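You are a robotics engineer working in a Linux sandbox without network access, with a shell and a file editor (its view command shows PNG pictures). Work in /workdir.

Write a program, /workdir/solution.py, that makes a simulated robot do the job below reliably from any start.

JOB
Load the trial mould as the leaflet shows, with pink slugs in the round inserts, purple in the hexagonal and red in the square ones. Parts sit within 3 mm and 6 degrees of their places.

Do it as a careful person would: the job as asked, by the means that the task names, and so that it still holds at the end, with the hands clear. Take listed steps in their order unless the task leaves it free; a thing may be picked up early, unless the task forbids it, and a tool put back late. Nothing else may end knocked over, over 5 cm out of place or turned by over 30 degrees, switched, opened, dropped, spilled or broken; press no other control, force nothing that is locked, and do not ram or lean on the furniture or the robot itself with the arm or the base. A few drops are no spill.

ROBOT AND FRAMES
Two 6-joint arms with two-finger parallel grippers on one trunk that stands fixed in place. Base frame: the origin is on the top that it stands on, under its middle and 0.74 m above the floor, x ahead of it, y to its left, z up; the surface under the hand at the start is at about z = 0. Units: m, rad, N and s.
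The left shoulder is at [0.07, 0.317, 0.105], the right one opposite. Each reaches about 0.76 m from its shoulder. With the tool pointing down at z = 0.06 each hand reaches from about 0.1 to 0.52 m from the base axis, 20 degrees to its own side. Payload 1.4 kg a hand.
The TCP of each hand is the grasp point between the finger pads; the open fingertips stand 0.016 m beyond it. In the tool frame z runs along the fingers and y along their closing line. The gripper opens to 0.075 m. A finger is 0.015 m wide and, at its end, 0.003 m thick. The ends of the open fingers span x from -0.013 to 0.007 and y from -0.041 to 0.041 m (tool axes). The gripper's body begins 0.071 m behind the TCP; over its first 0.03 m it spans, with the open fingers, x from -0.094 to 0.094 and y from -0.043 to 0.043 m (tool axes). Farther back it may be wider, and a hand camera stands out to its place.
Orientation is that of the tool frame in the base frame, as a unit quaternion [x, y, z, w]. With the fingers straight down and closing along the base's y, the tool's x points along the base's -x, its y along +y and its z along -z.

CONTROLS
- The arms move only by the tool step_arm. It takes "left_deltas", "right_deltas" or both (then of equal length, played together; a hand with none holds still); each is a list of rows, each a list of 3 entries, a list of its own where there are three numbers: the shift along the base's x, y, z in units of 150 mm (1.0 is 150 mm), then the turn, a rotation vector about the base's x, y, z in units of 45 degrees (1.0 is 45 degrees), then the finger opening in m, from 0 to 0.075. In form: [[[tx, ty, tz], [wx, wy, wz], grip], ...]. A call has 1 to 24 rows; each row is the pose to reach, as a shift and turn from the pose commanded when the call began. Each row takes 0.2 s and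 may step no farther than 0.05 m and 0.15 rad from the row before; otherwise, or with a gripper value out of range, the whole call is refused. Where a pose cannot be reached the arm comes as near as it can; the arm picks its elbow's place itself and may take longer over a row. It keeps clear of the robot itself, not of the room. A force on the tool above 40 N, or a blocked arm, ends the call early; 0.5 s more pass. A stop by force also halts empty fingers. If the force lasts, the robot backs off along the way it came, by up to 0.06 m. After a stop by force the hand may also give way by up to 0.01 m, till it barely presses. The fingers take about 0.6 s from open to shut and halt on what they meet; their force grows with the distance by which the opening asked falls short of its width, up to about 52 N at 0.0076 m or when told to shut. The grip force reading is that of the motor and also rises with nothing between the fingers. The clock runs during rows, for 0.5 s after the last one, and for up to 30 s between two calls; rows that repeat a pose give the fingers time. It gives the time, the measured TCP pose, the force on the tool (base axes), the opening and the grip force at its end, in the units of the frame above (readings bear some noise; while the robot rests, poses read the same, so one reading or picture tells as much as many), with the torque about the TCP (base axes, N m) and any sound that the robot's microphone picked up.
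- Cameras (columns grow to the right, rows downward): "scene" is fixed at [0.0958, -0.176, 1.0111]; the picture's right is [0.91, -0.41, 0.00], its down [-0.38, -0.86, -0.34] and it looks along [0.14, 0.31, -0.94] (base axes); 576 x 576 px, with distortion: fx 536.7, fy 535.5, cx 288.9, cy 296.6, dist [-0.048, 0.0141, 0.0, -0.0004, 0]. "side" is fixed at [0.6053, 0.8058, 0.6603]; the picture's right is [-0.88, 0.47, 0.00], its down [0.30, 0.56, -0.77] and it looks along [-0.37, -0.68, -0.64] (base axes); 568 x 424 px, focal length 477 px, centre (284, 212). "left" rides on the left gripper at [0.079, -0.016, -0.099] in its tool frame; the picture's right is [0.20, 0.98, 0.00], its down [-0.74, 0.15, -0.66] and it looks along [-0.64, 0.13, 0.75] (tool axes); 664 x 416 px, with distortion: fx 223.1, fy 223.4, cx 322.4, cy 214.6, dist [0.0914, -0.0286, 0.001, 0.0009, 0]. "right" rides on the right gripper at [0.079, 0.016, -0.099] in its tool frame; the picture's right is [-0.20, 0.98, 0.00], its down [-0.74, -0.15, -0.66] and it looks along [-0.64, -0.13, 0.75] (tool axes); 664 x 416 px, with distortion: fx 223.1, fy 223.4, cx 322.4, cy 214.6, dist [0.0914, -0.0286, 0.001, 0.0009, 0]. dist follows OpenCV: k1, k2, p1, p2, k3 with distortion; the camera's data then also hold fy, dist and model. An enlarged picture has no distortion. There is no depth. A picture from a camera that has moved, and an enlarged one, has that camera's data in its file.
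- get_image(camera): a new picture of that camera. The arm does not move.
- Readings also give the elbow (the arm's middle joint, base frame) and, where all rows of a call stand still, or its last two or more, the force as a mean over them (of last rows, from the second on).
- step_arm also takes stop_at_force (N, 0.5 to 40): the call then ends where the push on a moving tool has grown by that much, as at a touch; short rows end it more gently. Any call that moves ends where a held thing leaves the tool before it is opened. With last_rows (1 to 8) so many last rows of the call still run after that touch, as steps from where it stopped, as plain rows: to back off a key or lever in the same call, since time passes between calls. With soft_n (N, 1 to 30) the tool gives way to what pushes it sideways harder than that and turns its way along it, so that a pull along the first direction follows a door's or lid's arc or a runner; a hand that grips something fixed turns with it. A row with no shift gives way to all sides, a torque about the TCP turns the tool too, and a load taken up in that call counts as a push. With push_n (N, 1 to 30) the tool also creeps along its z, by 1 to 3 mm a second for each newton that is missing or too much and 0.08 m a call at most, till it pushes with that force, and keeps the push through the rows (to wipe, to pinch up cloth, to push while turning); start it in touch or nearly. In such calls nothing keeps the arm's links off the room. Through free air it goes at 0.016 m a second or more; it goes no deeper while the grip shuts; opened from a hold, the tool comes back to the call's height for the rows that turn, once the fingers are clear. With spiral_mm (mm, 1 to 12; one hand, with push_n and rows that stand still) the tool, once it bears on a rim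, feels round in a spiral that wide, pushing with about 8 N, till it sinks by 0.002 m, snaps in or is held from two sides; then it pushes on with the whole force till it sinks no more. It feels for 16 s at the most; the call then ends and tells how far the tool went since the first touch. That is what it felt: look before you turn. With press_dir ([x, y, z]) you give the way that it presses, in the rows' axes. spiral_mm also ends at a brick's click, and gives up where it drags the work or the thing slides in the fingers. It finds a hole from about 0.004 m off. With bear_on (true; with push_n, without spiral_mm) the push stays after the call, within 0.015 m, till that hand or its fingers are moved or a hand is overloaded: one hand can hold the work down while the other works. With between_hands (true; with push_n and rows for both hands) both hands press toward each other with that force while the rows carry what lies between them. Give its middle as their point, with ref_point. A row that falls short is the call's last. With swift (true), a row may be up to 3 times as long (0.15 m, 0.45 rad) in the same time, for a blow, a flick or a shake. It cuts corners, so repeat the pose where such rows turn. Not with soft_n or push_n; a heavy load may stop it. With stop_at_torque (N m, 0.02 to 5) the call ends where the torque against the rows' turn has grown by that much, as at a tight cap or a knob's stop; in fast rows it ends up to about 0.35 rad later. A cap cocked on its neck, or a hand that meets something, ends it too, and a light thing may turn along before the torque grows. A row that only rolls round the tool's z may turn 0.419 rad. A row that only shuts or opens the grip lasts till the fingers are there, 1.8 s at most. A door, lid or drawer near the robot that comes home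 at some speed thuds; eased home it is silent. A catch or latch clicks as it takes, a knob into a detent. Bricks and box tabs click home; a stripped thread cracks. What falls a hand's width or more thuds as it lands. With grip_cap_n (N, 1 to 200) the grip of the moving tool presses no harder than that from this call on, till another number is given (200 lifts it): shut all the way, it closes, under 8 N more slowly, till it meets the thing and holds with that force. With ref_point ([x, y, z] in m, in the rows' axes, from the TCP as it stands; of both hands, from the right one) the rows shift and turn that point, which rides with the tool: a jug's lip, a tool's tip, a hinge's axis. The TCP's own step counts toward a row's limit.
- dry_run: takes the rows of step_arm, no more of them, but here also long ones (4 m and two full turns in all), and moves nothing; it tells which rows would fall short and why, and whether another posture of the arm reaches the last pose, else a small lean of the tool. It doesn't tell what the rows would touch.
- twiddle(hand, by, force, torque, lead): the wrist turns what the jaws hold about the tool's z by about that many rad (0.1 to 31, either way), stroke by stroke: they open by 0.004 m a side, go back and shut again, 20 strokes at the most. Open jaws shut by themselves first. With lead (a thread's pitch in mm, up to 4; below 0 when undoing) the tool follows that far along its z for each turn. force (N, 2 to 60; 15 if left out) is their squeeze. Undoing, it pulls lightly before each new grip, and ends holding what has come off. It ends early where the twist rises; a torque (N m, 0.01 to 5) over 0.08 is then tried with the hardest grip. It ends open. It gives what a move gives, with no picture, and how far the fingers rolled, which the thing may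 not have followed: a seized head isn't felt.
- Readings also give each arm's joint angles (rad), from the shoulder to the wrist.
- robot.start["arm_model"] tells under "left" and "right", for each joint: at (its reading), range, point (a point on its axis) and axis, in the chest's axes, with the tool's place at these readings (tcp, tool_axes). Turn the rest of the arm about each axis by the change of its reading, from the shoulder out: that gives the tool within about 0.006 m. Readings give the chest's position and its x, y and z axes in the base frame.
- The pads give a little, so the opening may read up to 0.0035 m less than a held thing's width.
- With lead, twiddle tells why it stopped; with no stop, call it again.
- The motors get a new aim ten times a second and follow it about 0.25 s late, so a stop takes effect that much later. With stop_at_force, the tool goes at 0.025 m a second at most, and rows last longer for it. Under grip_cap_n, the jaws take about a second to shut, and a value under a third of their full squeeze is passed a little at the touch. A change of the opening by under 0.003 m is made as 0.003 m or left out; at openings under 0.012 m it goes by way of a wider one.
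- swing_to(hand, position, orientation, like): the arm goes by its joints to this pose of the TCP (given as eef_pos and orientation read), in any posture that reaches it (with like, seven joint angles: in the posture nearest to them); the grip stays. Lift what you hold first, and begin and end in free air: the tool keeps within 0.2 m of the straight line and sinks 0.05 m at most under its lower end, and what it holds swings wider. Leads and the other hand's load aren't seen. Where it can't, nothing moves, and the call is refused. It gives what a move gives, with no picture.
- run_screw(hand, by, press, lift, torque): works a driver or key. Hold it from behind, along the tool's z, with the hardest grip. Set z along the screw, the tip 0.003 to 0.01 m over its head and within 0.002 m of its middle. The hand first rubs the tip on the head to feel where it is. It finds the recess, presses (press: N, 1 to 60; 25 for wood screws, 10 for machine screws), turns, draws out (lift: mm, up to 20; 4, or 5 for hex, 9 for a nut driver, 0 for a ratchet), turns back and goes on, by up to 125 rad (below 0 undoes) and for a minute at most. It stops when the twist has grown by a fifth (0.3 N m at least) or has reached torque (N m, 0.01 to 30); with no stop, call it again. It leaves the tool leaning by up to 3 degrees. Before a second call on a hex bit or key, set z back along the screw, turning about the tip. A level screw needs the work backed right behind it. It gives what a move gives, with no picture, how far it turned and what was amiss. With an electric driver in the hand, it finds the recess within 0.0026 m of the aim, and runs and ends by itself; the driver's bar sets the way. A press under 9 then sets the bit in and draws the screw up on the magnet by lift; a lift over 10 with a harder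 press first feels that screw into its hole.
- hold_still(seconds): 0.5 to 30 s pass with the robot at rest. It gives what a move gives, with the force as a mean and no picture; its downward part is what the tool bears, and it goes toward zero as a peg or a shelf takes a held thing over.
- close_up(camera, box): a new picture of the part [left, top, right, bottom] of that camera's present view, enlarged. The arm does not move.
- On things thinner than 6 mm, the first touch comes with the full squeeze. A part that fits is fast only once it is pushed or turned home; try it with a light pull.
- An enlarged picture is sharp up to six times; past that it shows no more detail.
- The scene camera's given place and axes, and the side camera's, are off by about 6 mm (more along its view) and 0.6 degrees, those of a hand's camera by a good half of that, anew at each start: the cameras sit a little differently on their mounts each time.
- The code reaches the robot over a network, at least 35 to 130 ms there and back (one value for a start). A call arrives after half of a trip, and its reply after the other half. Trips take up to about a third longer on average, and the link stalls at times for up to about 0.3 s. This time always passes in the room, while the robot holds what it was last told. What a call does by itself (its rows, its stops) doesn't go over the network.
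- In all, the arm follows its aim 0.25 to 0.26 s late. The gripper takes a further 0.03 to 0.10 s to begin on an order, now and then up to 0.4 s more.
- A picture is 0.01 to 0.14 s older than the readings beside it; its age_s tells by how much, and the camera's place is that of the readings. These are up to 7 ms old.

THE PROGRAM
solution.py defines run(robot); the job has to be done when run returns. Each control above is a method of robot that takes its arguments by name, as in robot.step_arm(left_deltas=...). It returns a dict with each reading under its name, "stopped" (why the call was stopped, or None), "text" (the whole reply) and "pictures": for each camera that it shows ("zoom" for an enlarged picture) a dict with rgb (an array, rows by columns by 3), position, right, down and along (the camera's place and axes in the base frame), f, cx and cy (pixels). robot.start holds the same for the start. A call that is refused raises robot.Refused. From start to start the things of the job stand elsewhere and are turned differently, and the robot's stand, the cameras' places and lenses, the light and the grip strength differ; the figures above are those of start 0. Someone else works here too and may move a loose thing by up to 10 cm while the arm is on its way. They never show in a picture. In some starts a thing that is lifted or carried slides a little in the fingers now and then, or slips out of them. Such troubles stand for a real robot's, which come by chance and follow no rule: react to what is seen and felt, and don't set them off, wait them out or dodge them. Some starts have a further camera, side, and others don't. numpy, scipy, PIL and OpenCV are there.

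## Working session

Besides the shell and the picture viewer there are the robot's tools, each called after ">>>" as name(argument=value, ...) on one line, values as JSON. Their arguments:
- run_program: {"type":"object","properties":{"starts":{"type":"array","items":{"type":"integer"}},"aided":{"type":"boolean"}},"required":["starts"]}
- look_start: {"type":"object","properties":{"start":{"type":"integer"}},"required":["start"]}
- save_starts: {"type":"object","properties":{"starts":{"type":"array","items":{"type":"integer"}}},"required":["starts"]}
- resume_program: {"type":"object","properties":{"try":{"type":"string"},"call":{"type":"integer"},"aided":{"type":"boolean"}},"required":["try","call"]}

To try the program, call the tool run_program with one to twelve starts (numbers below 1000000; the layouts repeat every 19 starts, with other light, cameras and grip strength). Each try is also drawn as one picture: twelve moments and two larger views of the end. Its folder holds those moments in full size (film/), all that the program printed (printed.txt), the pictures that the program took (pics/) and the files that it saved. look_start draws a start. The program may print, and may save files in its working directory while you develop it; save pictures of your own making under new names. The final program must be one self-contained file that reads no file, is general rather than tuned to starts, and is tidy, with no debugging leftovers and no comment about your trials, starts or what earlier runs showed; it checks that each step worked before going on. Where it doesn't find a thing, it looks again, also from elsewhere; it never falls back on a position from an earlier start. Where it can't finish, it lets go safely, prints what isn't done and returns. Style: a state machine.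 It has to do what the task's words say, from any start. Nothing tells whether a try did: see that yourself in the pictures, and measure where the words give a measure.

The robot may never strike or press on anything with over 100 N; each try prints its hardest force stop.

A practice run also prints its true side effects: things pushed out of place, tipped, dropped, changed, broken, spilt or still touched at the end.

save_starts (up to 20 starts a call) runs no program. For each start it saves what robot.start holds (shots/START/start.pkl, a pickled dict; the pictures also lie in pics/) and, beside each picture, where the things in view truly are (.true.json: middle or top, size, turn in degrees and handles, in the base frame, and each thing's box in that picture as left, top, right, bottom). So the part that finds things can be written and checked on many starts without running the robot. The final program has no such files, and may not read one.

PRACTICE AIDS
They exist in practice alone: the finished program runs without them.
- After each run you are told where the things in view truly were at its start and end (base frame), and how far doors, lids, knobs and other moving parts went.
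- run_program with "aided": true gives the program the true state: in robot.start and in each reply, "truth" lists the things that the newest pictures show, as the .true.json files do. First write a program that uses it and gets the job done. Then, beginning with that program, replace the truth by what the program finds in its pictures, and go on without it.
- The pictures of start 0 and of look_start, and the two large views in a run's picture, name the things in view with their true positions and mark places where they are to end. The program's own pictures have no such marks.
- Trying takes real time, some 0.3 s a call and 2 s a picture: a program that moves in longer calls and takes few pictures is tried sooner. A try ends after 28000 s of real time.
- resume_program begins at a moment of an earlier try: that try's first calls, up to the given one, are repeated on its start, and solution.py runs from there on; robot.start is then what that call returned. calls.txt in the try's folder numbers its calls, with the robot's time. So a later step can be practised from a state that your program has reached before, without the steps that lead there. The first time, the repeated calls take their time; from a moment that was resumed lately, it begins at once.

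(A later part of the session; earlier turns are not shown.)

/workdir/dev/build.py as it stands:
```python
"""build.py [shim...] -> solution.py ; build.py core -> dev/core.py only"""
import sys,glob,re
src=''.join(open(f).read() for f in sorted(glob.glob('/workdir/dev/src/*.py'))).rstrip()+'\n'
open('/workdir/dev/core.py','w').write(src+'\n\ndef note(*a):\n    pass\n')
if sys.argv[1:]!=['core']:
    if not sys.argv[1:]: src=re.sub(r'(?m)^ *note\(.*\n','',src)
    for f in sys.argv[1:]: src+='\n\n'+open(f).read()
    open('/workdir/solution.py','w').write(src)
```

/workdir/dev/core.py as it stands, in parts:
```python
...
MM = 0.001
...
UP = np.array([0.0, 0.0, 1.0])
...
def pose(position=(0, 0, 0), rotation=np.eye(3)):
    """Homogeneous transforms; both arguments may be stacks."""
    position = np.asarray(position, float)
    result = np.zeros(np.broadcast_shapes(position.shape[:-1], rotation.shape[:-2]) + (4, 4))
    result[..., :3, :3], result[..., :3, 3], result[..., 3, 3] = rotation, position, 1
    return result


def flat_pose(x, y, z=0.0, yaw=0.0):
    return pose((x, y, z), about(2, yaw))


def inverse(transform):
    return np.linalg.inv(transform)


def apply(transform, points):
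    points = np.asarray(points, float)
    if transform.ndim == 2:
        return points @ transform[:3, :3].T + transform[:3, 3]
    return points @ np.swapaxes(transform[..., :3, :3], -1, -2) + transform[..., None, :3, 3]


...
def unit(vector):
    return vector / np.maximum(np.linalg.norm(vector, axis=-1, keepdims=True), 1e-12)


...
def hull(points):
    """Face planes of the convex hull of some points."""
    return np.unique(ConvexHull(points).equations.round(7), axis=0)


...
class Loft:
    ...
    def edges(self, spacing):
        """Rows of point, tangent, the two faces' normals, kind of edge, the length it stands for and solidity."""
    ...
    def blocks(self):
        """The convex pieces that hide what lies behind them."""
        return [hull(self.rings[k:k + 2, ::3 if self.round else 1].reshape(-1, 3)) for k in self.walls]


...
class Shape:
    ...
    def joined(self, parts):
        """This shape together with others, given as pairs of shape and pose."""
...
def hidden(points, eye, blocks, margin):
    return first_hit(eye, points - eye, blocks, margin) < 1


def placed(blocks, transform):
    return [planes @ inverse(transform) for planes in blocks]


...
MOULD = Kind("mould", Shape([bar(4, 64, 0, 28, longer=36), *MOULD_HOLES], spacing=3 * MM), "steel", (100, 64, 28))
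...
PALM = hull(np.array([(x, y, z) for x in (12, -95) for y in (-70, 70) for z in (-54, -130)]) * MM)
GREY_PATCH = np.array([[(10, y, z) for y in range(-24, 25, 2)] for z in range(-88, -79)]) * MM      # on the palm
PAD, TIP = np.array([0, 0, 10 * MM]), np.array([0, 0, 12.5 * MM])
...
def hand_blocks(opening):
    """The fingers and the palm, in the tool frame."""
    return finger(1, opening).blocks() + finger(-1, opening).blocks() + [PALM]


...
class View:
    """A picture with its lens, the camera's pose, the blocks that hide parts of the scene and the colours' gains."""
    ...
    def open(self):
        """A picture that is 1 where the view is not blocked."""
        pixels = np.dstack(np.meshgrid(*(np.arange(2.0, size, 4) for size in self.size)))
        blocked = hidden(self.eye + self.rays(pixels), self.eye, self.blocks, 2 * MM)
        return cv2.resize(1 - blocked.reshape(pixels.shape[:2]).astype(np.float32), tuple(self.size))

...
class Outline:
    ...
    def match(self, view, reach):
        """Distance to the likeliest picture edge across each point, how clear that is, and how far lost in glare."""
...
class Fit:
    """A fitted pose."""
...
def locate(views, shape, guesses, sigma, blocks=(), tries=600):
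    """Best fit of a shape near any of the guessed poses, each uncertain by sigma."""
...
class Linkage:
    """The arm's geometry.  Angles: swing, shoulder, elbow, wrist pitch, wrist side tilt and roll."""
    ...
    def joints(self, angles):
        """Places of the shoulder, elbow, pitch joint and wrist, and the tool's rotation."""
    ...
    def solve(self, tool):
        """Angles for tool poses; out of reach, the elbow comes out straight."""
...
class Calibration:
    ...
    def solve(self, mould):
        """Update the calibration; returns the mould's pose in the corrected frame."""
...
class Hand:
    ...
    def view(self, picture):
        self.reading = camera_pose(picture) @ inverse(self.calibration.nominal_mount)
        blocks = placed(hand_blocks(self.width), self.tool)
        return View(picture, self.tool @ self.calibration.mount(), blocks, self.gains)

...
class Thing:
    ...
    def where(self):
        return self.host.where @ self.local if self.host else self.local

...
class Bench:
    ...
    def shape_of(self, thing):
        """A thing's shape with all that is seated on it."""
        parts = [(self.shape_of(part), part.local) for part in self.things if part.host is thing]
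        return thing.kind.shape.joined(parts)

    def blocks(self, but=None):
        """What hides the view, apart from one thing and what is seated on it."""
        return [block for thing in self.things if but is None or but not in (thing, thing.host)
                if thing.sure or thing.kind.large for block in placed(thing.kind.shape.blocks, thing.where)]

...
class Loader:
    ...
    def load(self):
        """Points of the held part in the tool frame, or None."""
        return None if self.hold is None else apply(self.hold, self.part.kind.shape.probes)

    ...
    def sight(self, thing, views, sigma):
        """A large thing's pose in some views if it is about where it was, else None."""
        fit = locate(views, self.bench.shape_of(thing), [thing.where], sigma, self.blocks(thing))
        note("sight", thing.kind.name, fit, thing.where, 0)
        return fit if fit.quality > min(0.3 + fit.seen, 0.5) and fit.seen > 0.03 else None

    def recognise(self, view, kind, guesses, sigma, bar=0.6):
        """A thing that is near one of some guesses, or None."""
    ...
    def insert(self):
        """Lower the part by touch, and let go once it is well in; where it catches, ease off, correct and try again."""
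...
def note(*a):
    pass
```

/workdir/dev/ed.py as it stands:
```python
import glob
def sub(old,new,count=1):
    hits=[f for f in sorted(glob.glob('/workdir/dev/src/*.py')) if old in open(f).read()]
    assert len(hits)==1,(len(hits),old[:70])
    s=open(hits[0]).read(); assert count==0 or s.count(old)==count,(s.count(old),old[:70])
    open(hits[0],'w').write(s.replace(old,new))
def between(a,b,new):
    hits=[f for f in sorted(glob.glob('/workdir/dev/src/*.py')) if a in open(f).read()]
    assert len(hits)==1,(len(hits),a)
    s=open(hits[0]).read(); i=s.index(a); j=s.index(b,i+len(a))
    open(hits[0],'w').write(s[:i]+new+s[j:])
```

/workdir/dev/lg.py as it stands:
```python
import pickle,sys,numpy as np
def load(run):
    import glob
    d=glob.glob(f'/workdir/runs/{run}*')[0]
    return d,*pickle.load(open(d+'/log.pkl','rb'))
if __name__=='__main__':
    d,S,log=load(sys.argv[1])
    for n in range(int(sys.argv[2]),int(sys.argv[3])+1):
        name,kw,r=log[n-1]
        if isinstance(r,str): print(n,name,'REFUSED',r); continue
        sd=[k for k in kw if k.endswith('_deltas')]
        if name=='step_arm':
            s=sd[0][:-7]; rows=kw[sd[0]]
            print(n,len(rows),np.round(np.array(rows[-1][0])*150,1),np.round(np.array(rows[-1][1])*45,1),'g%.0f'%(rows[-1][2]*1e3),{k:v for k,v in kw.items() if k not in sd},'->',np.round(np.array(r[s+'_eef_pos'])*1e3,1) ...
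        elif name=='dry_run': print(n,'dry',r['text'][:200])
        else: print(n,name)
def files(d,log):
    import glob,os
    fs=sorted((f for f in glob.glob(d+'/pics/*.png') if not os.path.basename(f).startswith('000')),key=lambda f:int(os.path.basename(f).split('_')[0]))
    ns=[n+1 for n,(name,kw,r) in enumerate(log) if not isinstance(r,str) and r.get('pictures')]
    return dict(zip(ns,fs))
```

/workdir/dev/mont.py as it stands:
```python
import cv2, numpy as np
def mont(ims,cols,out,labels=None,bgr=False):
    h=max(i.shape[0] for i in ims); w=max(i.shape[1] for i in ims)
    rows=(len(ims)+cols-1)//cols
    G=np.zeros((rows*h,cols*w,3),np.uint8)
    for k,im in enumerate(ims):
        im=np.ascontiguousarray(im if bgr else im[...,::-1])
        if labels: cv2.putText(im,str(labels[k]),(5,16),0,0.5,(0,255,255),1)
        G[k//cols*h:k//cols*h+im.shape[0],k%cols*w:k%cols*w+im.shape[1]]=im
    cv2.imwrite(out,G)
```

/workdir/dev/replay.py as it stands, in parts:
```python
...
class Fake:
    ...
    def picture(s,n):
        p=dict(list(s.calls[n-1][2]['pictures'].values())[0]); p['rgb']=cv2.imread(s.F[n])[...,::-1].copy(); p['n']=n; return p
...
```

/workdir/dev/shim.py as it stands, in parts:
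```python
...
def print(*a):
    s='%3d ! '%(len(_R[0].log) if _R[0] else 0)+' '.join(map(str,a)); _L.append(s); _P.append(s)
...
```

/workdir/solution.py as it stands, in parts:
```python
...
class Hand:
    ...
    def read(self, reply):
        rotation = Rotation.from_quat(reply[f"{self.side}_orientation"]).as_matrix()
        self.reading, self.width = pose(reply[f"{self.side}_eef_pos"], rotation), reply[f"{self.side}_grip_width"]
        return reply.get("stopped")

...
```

View /workdir/pics/tmp.png

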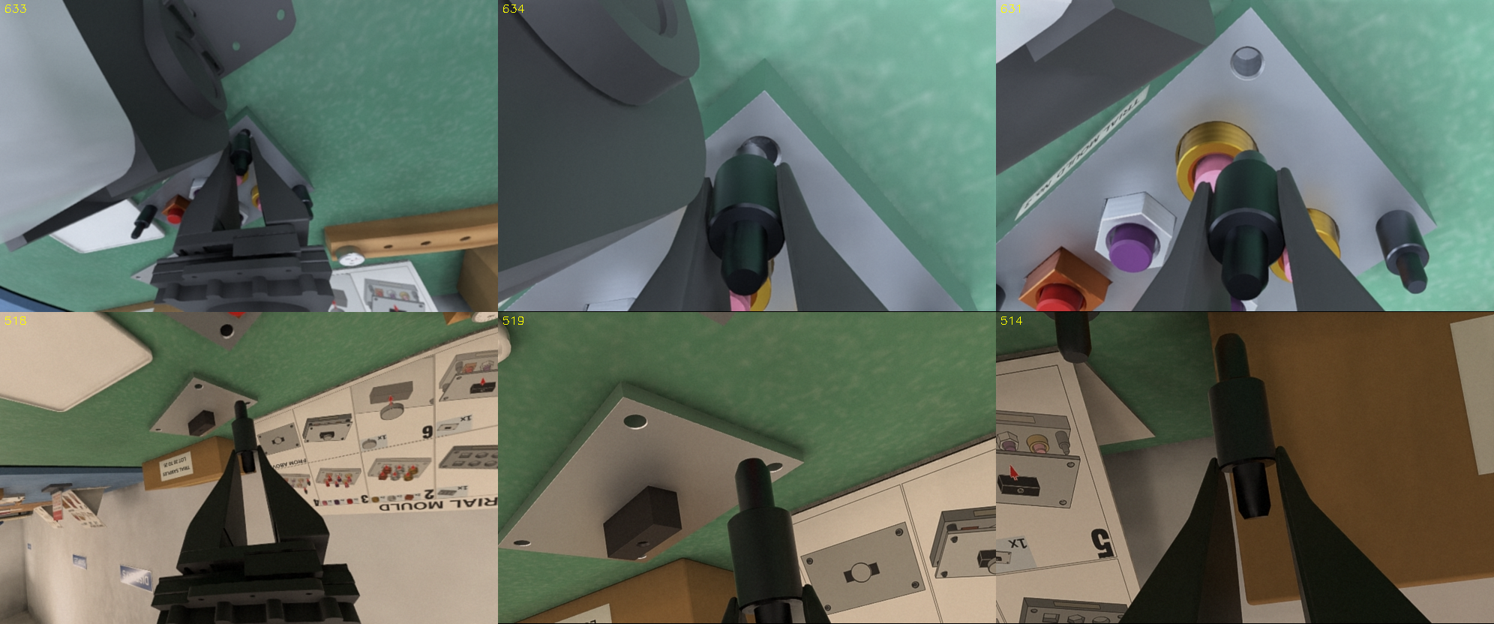

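```bash
cd /workdir && cat dev/src/f_kin.py | sed -n 1,70p; (UPTO=636 nohup python dev/cap.py 043_start1048 > /tmp/cap1.log 2>&1 &); (UPTO=700 nohup python dev/cap.py 043_start1029 > /tmp/cap2.log 2>&1 &) ; grep -H " sight " runs/0[24][3-9]*/notes.txt runs/041*/notes.txt | python -c "
import sys,re
for l in sys.stdin:
    m=re.match(r'runs/(\w+)/notes.txt: *(\d+) +sight (\w+) q([\d.]+) s([\d.]+)',l)
    q,s=float(m[4]),float(m[5])
    if q<0.55 or s<0.05: print(m[1][:3]+m[1][9:],m[2],m[3],q,s,end='; ')
"
```

```text
# ---------------------------------------------------------------------------- kinematics and calibration

class Linkage:
    """The arm's geometry.  Angles: swing, shoulder, elbow, wrist pitch, wrist side tilt and roll."""

    LOW = np.array([-2.4, -1.5, 0.42, -1.495, -1.495, -2.02])
    HIGH = np.array([2.4, 2.02, 3.01, 1.495, 1.495, 2.02])

    def __init__(self, model, chest):
        points, axes = np.array(model["point"]) + chest, np.array(model["axis"])
        self.foot = points[0] * [1, 1, 0]
        self.shoulder = np.array([length(points[1, :2] - points[0, :2]), 0, points[1, 2]])
        self.upper, self.fore = length(points[3] - points[1]), length(points[4] - points[3])
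        self.crank = model["at"][3] - np.arccos(unit(points[3] - points[1]) @ unit(points[4] - points[3]))
        wrist = points[5] + axes[5] * ((points[6] - points[5]) @ axes[5])
        self.drop = length(wrist - points[4])
        self.tool = np.array(model["tool_axes"]) @ (np.array(model["tcp"]) + chest - wrist)

    def joints(self, angles):
        """Places of the shoulder, elbow, pitch joint and wrist, and the tool's rotation."""
        swing, shoulder, elbow, pitch, side, roll = np.moveaxis(angles, -1, 0)
        plane, places = about(2, swing), [np.broadcast_to(self.shoulder, angles.shape[:-1] + (3,))]
        for link, angle in ((self.upper, shoulder), (self.fore, shoulder + elbow - self.crank),
                            (self.drop, shoulder + elbow + pitch)):
            places.append(places[-1] + link * np.stack([np.sin(angle), 0 * angle, np.cos(angle)], -1))
        rotation = plane @ about(1, shoulder + elbow + pitch - np.pi) @ about(0, side) @ about(2, roll) @ DOWN
        return [self.foot + np.einsum("...ij,...j->...i", plane, place) for place in places], rotation

    def forward(self, angles):
        places, rotation = self.joints(angles)
        return pose(places[-1] + rotation @ self.tool, rotation)

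    def solve(self, tool):
        """Angles for tool poses; out of reach, the elbow comes out straight."""
        wrist = tool[..., :3, 3] - tool[..., :3, :3] @ self.tool - self.foot
        swing = np.arctan2(wrist[..., 1], wrist[..., 0])
        local = about(2, -swing) @ tool[..., :3, :3] @ DOWN
        tilt = np.arctan2(-local[..., 0, 2], local[..., 2, 2])
        out = length(wrist[..., :2]) - self.drop * np.sin(tilt) - self.shoulder[0]
        up = wrist[..., 2] + self.drop * np.cos(tilt) - self.shoulder[2]
        bend = np.arccos(np.clip((out ** 2 + up ** 2 - self.upper ** 2 - self.fore ** 2)
                                 / (2 * self.upper * self.fore), -1, 1))
        shoulder = np.arctan2(out, up) - np.arctan2(self.fore * np.sin(bend), self.upper + self.fore * np.cos(bend))
        elbow = bend + self.crank
        return np.stack([swing, shoulder, elbow, np.pi - tilt - shoulder - elbow,
                         -np.arcsin(np.clip(local[..., 1, 2], -1, 1)),
                         np.arctan2(local[..., 1, 0], local[..., 1, 1])], -1)


class Calibration:
    """The errors of the arm's joints, its stand and its camera's place, from views of the mould and the fingers.

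    The values are six joint offsets, six for the camera, and the stand's height and two leans."""

    SIGMA = np.r_[np.array([0.01, 2, 2, 5, 3, 5]) * DEG, spread(3.5, 3.5, 0.35, 0.35), 2 * MM, 1.5 * DEG, 1.5 * DEG]
    PLAY = np.array([0.03, 0.05, 0.05, 0.15, 0.2, 0.2]) * DEG

    def __init__(self, linkage, nominal_mount):
        self.linkage, self.nominal_mount = linkage, nominal_mount
        self.values = np.zeros(len(self.SIGMA))
        self.sightings, self.fingers = [], []

    def stand(self, values):
        return nudged(np.eye(4), np.r_[0, 0, values[12:15], 0], self.linkage.foot)

    def true_tool(self, reading, values=None):
        values = self.values if values is None else values
        return self.stand(values) @ self.linkage.forward(self.linkage.solve(reading) + values[:6])

    def angles_for(self, tool):
023302 536 mould 0.52 0.45; 023307 681 mould 0.41 0.09; 023307 683 mould 0.51 0.08; 026330 753 mould 0.52 0.12; 027401 430 mould 0.54 0.65; 027410 784 mould 0.53 0.09; 027410 786 mould 0.46 0.06; 027410 788 mould 0.42 0.06; 027410 790 mould 0.35 0.06; 027410 801 mould 0.27 0.81; 027410 888 mould 0.45 0.06; 027410 890 mould 0.41 0.06; 027410 892 mould 0.35 0.06; 027410 903 mould 0.28 0.82; 027410 1003 mould 0.5 0.08; 028413 600 mould 0.52 0.09; 028421 676 mould 0.39 0.08; 028421 678 mould 0.41 0.08; 028421 680 mould 0.5 0.08; 0431048 634 mould 0.5 0.3; 0431105 519 mould 0.76 0.02; 0431105 551 mould 0.75 0.03; 0431105 705 mould 0.48 0.08; 0431105 707 mould 0.49 0.07; 0411029 1167 mould 0.54 0.11; 0411076 626 mould 0.54 0.09; 0411105 698 mould 0.48 0.08; 0411109 677 mould 0.54 0.09; 
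```

```bash
cd /workdir && python - <<'E'
import sys; sys.path.insert(0,'dev')
from ed import *
between('''    def sight(self''','''    def recognise(''','''    def sight(self, thing, views, sigma):
        """A large thing's pose in some views, or None if they show that it is not where it was."""
        fit = locate(views, self.bench.shape_of(thing), [thing.where], sigma, self.blocks(thing))
        note("sight", thing.kind.name, fit, thing.where, 0)
        if fit.seen < 0.03:
            return Fit(thing.where)
        return fit if fit.quality > min(0.3 + fit.seen, 0.5) else None

''')
E
for i in $(seq 1 56); do if [ $(cat /tmp/cap1.log | wc -l) -ge 1 ]; then break; fi; sleep 10; done; cat /tmp/cap1.log
```

```text
043_start1048 342 636 758
```

```bash
cd /workdir && python dev/build.py core && cat > /tmp/g4.py <<'E'
import sys,pickle,cv2,numpy as np
sys.path.insert(0,'/workdir/dev')
from replay import Fake
import core as m
from mont import mont
K={k.name:k for k in m.KINDS}
run='043_start1048'; r=Fake(run)
link=m.Linkage(r.start['arm_model']['right'],r.start['chest position']); print(link.foot,link.shoulder)
C=[c for c in pickle.load(open(f'/workdir/cases/{run}.pkl','rb')) if c['tag']=='sight']
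ims=[]
def ring(R,z,x=0): return [(x+R*np.cos(a),R*np.sin(a),z) for a in np.arange(12)*np.pi/6]
for c in C:
    ang=link.solve(c['tool']); n,cam,b=c['views'][0]
    (sh,el,*_),_=link.joints(ang)
    if np.linalg.norm(cam[:3,3]-sh)>0.115: continue
    v=m.View(r.picture(n),cam,b); im=np.ascontiguousarray(v.rgb[...,::-1])
    P=m.flat_pose(*sh,ang[0])
    S=np.array([(x,y,z) for x in(-1,-.4,.4,1) for y in(-1,-.4,.4,1) for z in(-1,-.4,.4,1)]); S=m.unit(S)
    ball=m.hull(sh-6e-3*m.UP+0.048*S)
    v2=m.View(r.picture(n),cam,[ball]); cs,_=cv2.findContours((v2.open<.5).astype(np.uint8),cv2.RETR_LIST,cv2.CHAIN_APPROX_NONE); cv2.drawContours(im,cs,-1,(0,255,255),1)
    print(n,round(c['q'],2),round(c['seen'],2),np.round(m.apply(m.inverse(P),cam[:3,3])*1000)); ims.append((n,im))
ims=ims[-6:]
mont([i for _,i in ims],3,'/workdir/pics/tmp.png',labels=[n for n,_ in ims],bgr=True)
E
python /tmp/g4.py
```

```text
[ 0.06   -0.3001  0.    ] [0.02000025 0.         0.1051    ]
323 0.73 0.52 [56. 57. 63.]
347 0.72 0.63 [79. 72. 39.]
372 0.75 0.44 [42. 81. 64.]
397 0.72 0.54 [98. 30. 50.]
423 0.65 0.78 [70. 51. 57.]
447 0.66 0.73 [78. 25. 57.]
469 0.69 0.5 [74. 62. 49.]
472 0.69 0.5 [77. 63. 47.]
497 0.7 0.53 [38. 87. 60.]
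500 0.72 0.55 [42. 86. 58.]
526 0.64 0.61 [56. 82. 47.]
529 0.63 0.61 [58. 81. 46.]
552 0.68 0.64 [98. 38. 27.]
555 0.7 0.72 [ 94.  40. -30.]
558 0.69 0.69 [ 98.  40. -30.]
578 0.71 0.29 [109.   0.  -6.]
581 0.72 0.26 [113.  -0.  -7.]
606 0.69 0.36 [74. 44. 39.]
633 0.5 0.3 [11. 57. 75.]
```

View /workdir/pics/tmp.png

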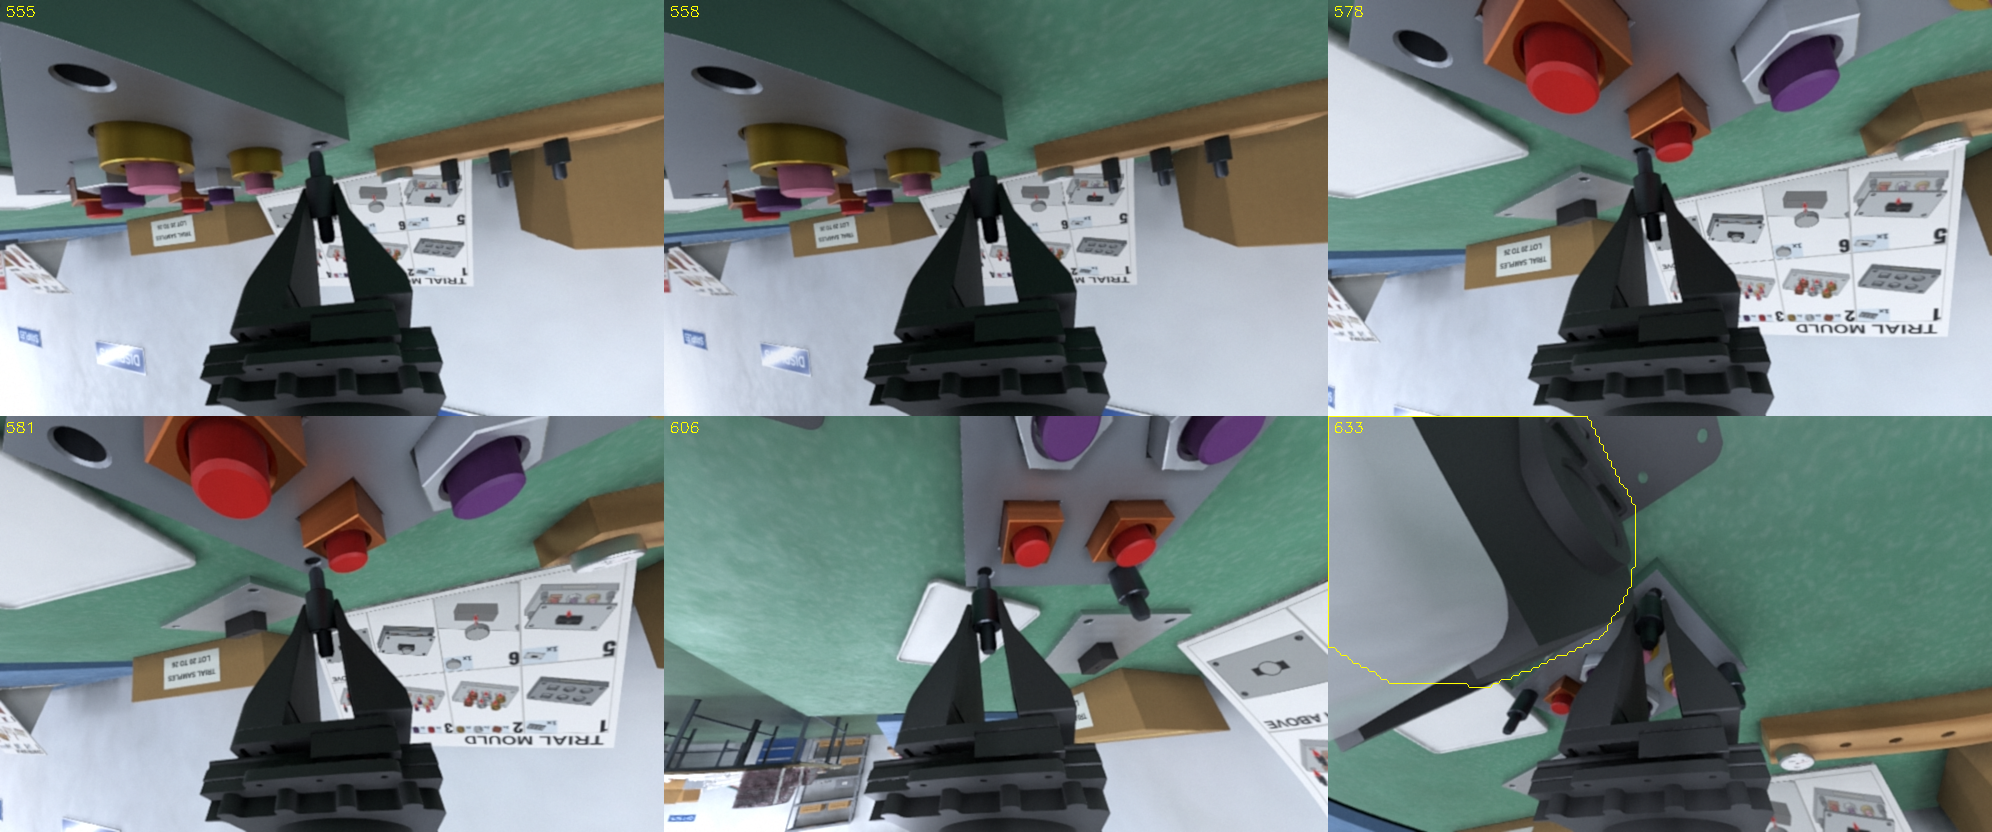

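```bash
cd /workdir && python - <<'E'
import sys; sys.path.insert(0,'dev')
from ed import *
sub('''GREY_PATCH =''','''SHOULDER = hull(0.048 * unit(np.array([point for point in np.ndindex(3, 3, 3) if point != (1, 1, 1)]) - 1) - 6 * MM * UP)
GREY_PATCH =''')
sub('''        blocks = placed(hand_blocks(self.width), self.tool)
''','''        (shoulder, *_), _ = self.linkage.joints(self.linkage.solve(self.reading))
        blocks = placed(hand_blocks(self.width), self.tool) + placed([SHOULDER], pose(shoulder))
''')
sub("SHOULDER = hull(0.048 * unit(np.array([point for point in np.ndindex(3, 3, 3) if point != (1, 1, 1)]) - 1) - 6 * MM * UP)",
    "SHOULDER = hull((50 * unit(np.array(list(np.ndindex(3, 3, 3))) - 1) - 6 * UP) * MM)      # about its joint")
E
python dev/build.py core && cat > /tmp/g5.py <<'E'
import sys,pickle,cv2,numpy as np
sys.path.insert(0,'/workdir/dev')
from replay import Fake
import core as m
K={k.name:k for k in m.KINDS}
print(len(m.SHOULDER))
for run in sys.argv[1:]:
  r=Fake(run)
  link=m.Linkage(r.start['arm_model']['right'],r.start['chest position'])
  for c in pickle.load(open(f'/workdir/cases/{run}.pkl','rb')):
    if c['tag']!='sight' or c['kind']!='mould': continue
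    (sh,el,*_),_=link.joints(link.solve(c['tool']))
    B=m.placed([m.SHOULDER],m.pose(sh))
    shape=m.MOULD.shape.joined([(K[k].shape,m.inverse([w for kk,w,_ in c['things'] if kk=='mould'][0])@w) for k,w,h in c['things'] if h and k!='thermometer'])
    if not m.hidden(m.apply(c['where'],shape.edges[:,:3]),c['views'][0][1][:3,3],B,1e-3).any(): continue
    res=[]
    for extra in([],B):
        views=[m.View(r.picture(n),cam,b+extra) for n,cam,b in c['views']]
        f=m.locate(views,shape,c['guesses'],c['sigma'],c['blocks']); res.append('q%.2f s%.2f %s'%(f.quality,f.seen,np.round(f.where[:3,3]*1000,1)))
    print(run,c['n'],res)
E
cat /tmp/cap2.log; python /tmp/g5.py 043_start1048 043_start1029
```

```text
48
043_start1048 631 ['q0.63 s0.54 [ 223.  -353.    -0.8]', 'q0.65 s0.52 [ 222.9 -353.    -0.8]']
043_start1048 634 ['q0.50 s0.30 [ 223.3 -352.2   -0.6]', 'q0.64 s0.22 [ 223.5 -352.2   -0.6]']Traceback (most recent call last):
  File "/tmp/g5.py", line 10, in <module>
    for c in pickle.load(open(f'/workdir/cases/{run}.pkl','rb')):
                         ~~~~^^^^^^^^^^^^^^^^^^^^^^^^^^^^^^^^^^
FileNotFoundError: [Errno 2] No such file or directory: '/workdir/cases/043_start1029.pkl'
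```

```bash
cd /workdir && pkill -f dev/cap.py; python dev/build.py && wc -l solution.py && awk 'length>120{print FILENAME": "FNR}' solution.py; grep -nE "note\(|open\(|pickle|truth|time\.|import os|start [0-9]|trial[^ ]|TODO" solution.py; python -m pyflakes solution.py 2>&1 | head; python - <<'E'
import ast,collections,re
src=open('/workdir/solution.py').read(); t=ast.parse(src)
names=collections.Counter(re.findall(r'[A-Za-z_]\w*',src))
defs=[n.name for n in ast.walk(t) if isinstance(n,(ast.FunctionDef,ast.ClassDef))]+[x.id for n in t.body if isinstance(n,ast.Assign) for x in ast.walk(n.targets[0]) if isinstance(x,ast.Name)]
print([d for d in defs if names[d]<2 and not names[d.upper()]])
E
diff dev/final_029.py solution.py | grep -c '^[<>]'; cp solution.py dev/final_044.py
```

```text
1868 solution.py
442:    def open(self):
python3.13: No module named pyflakes
[]
95
```

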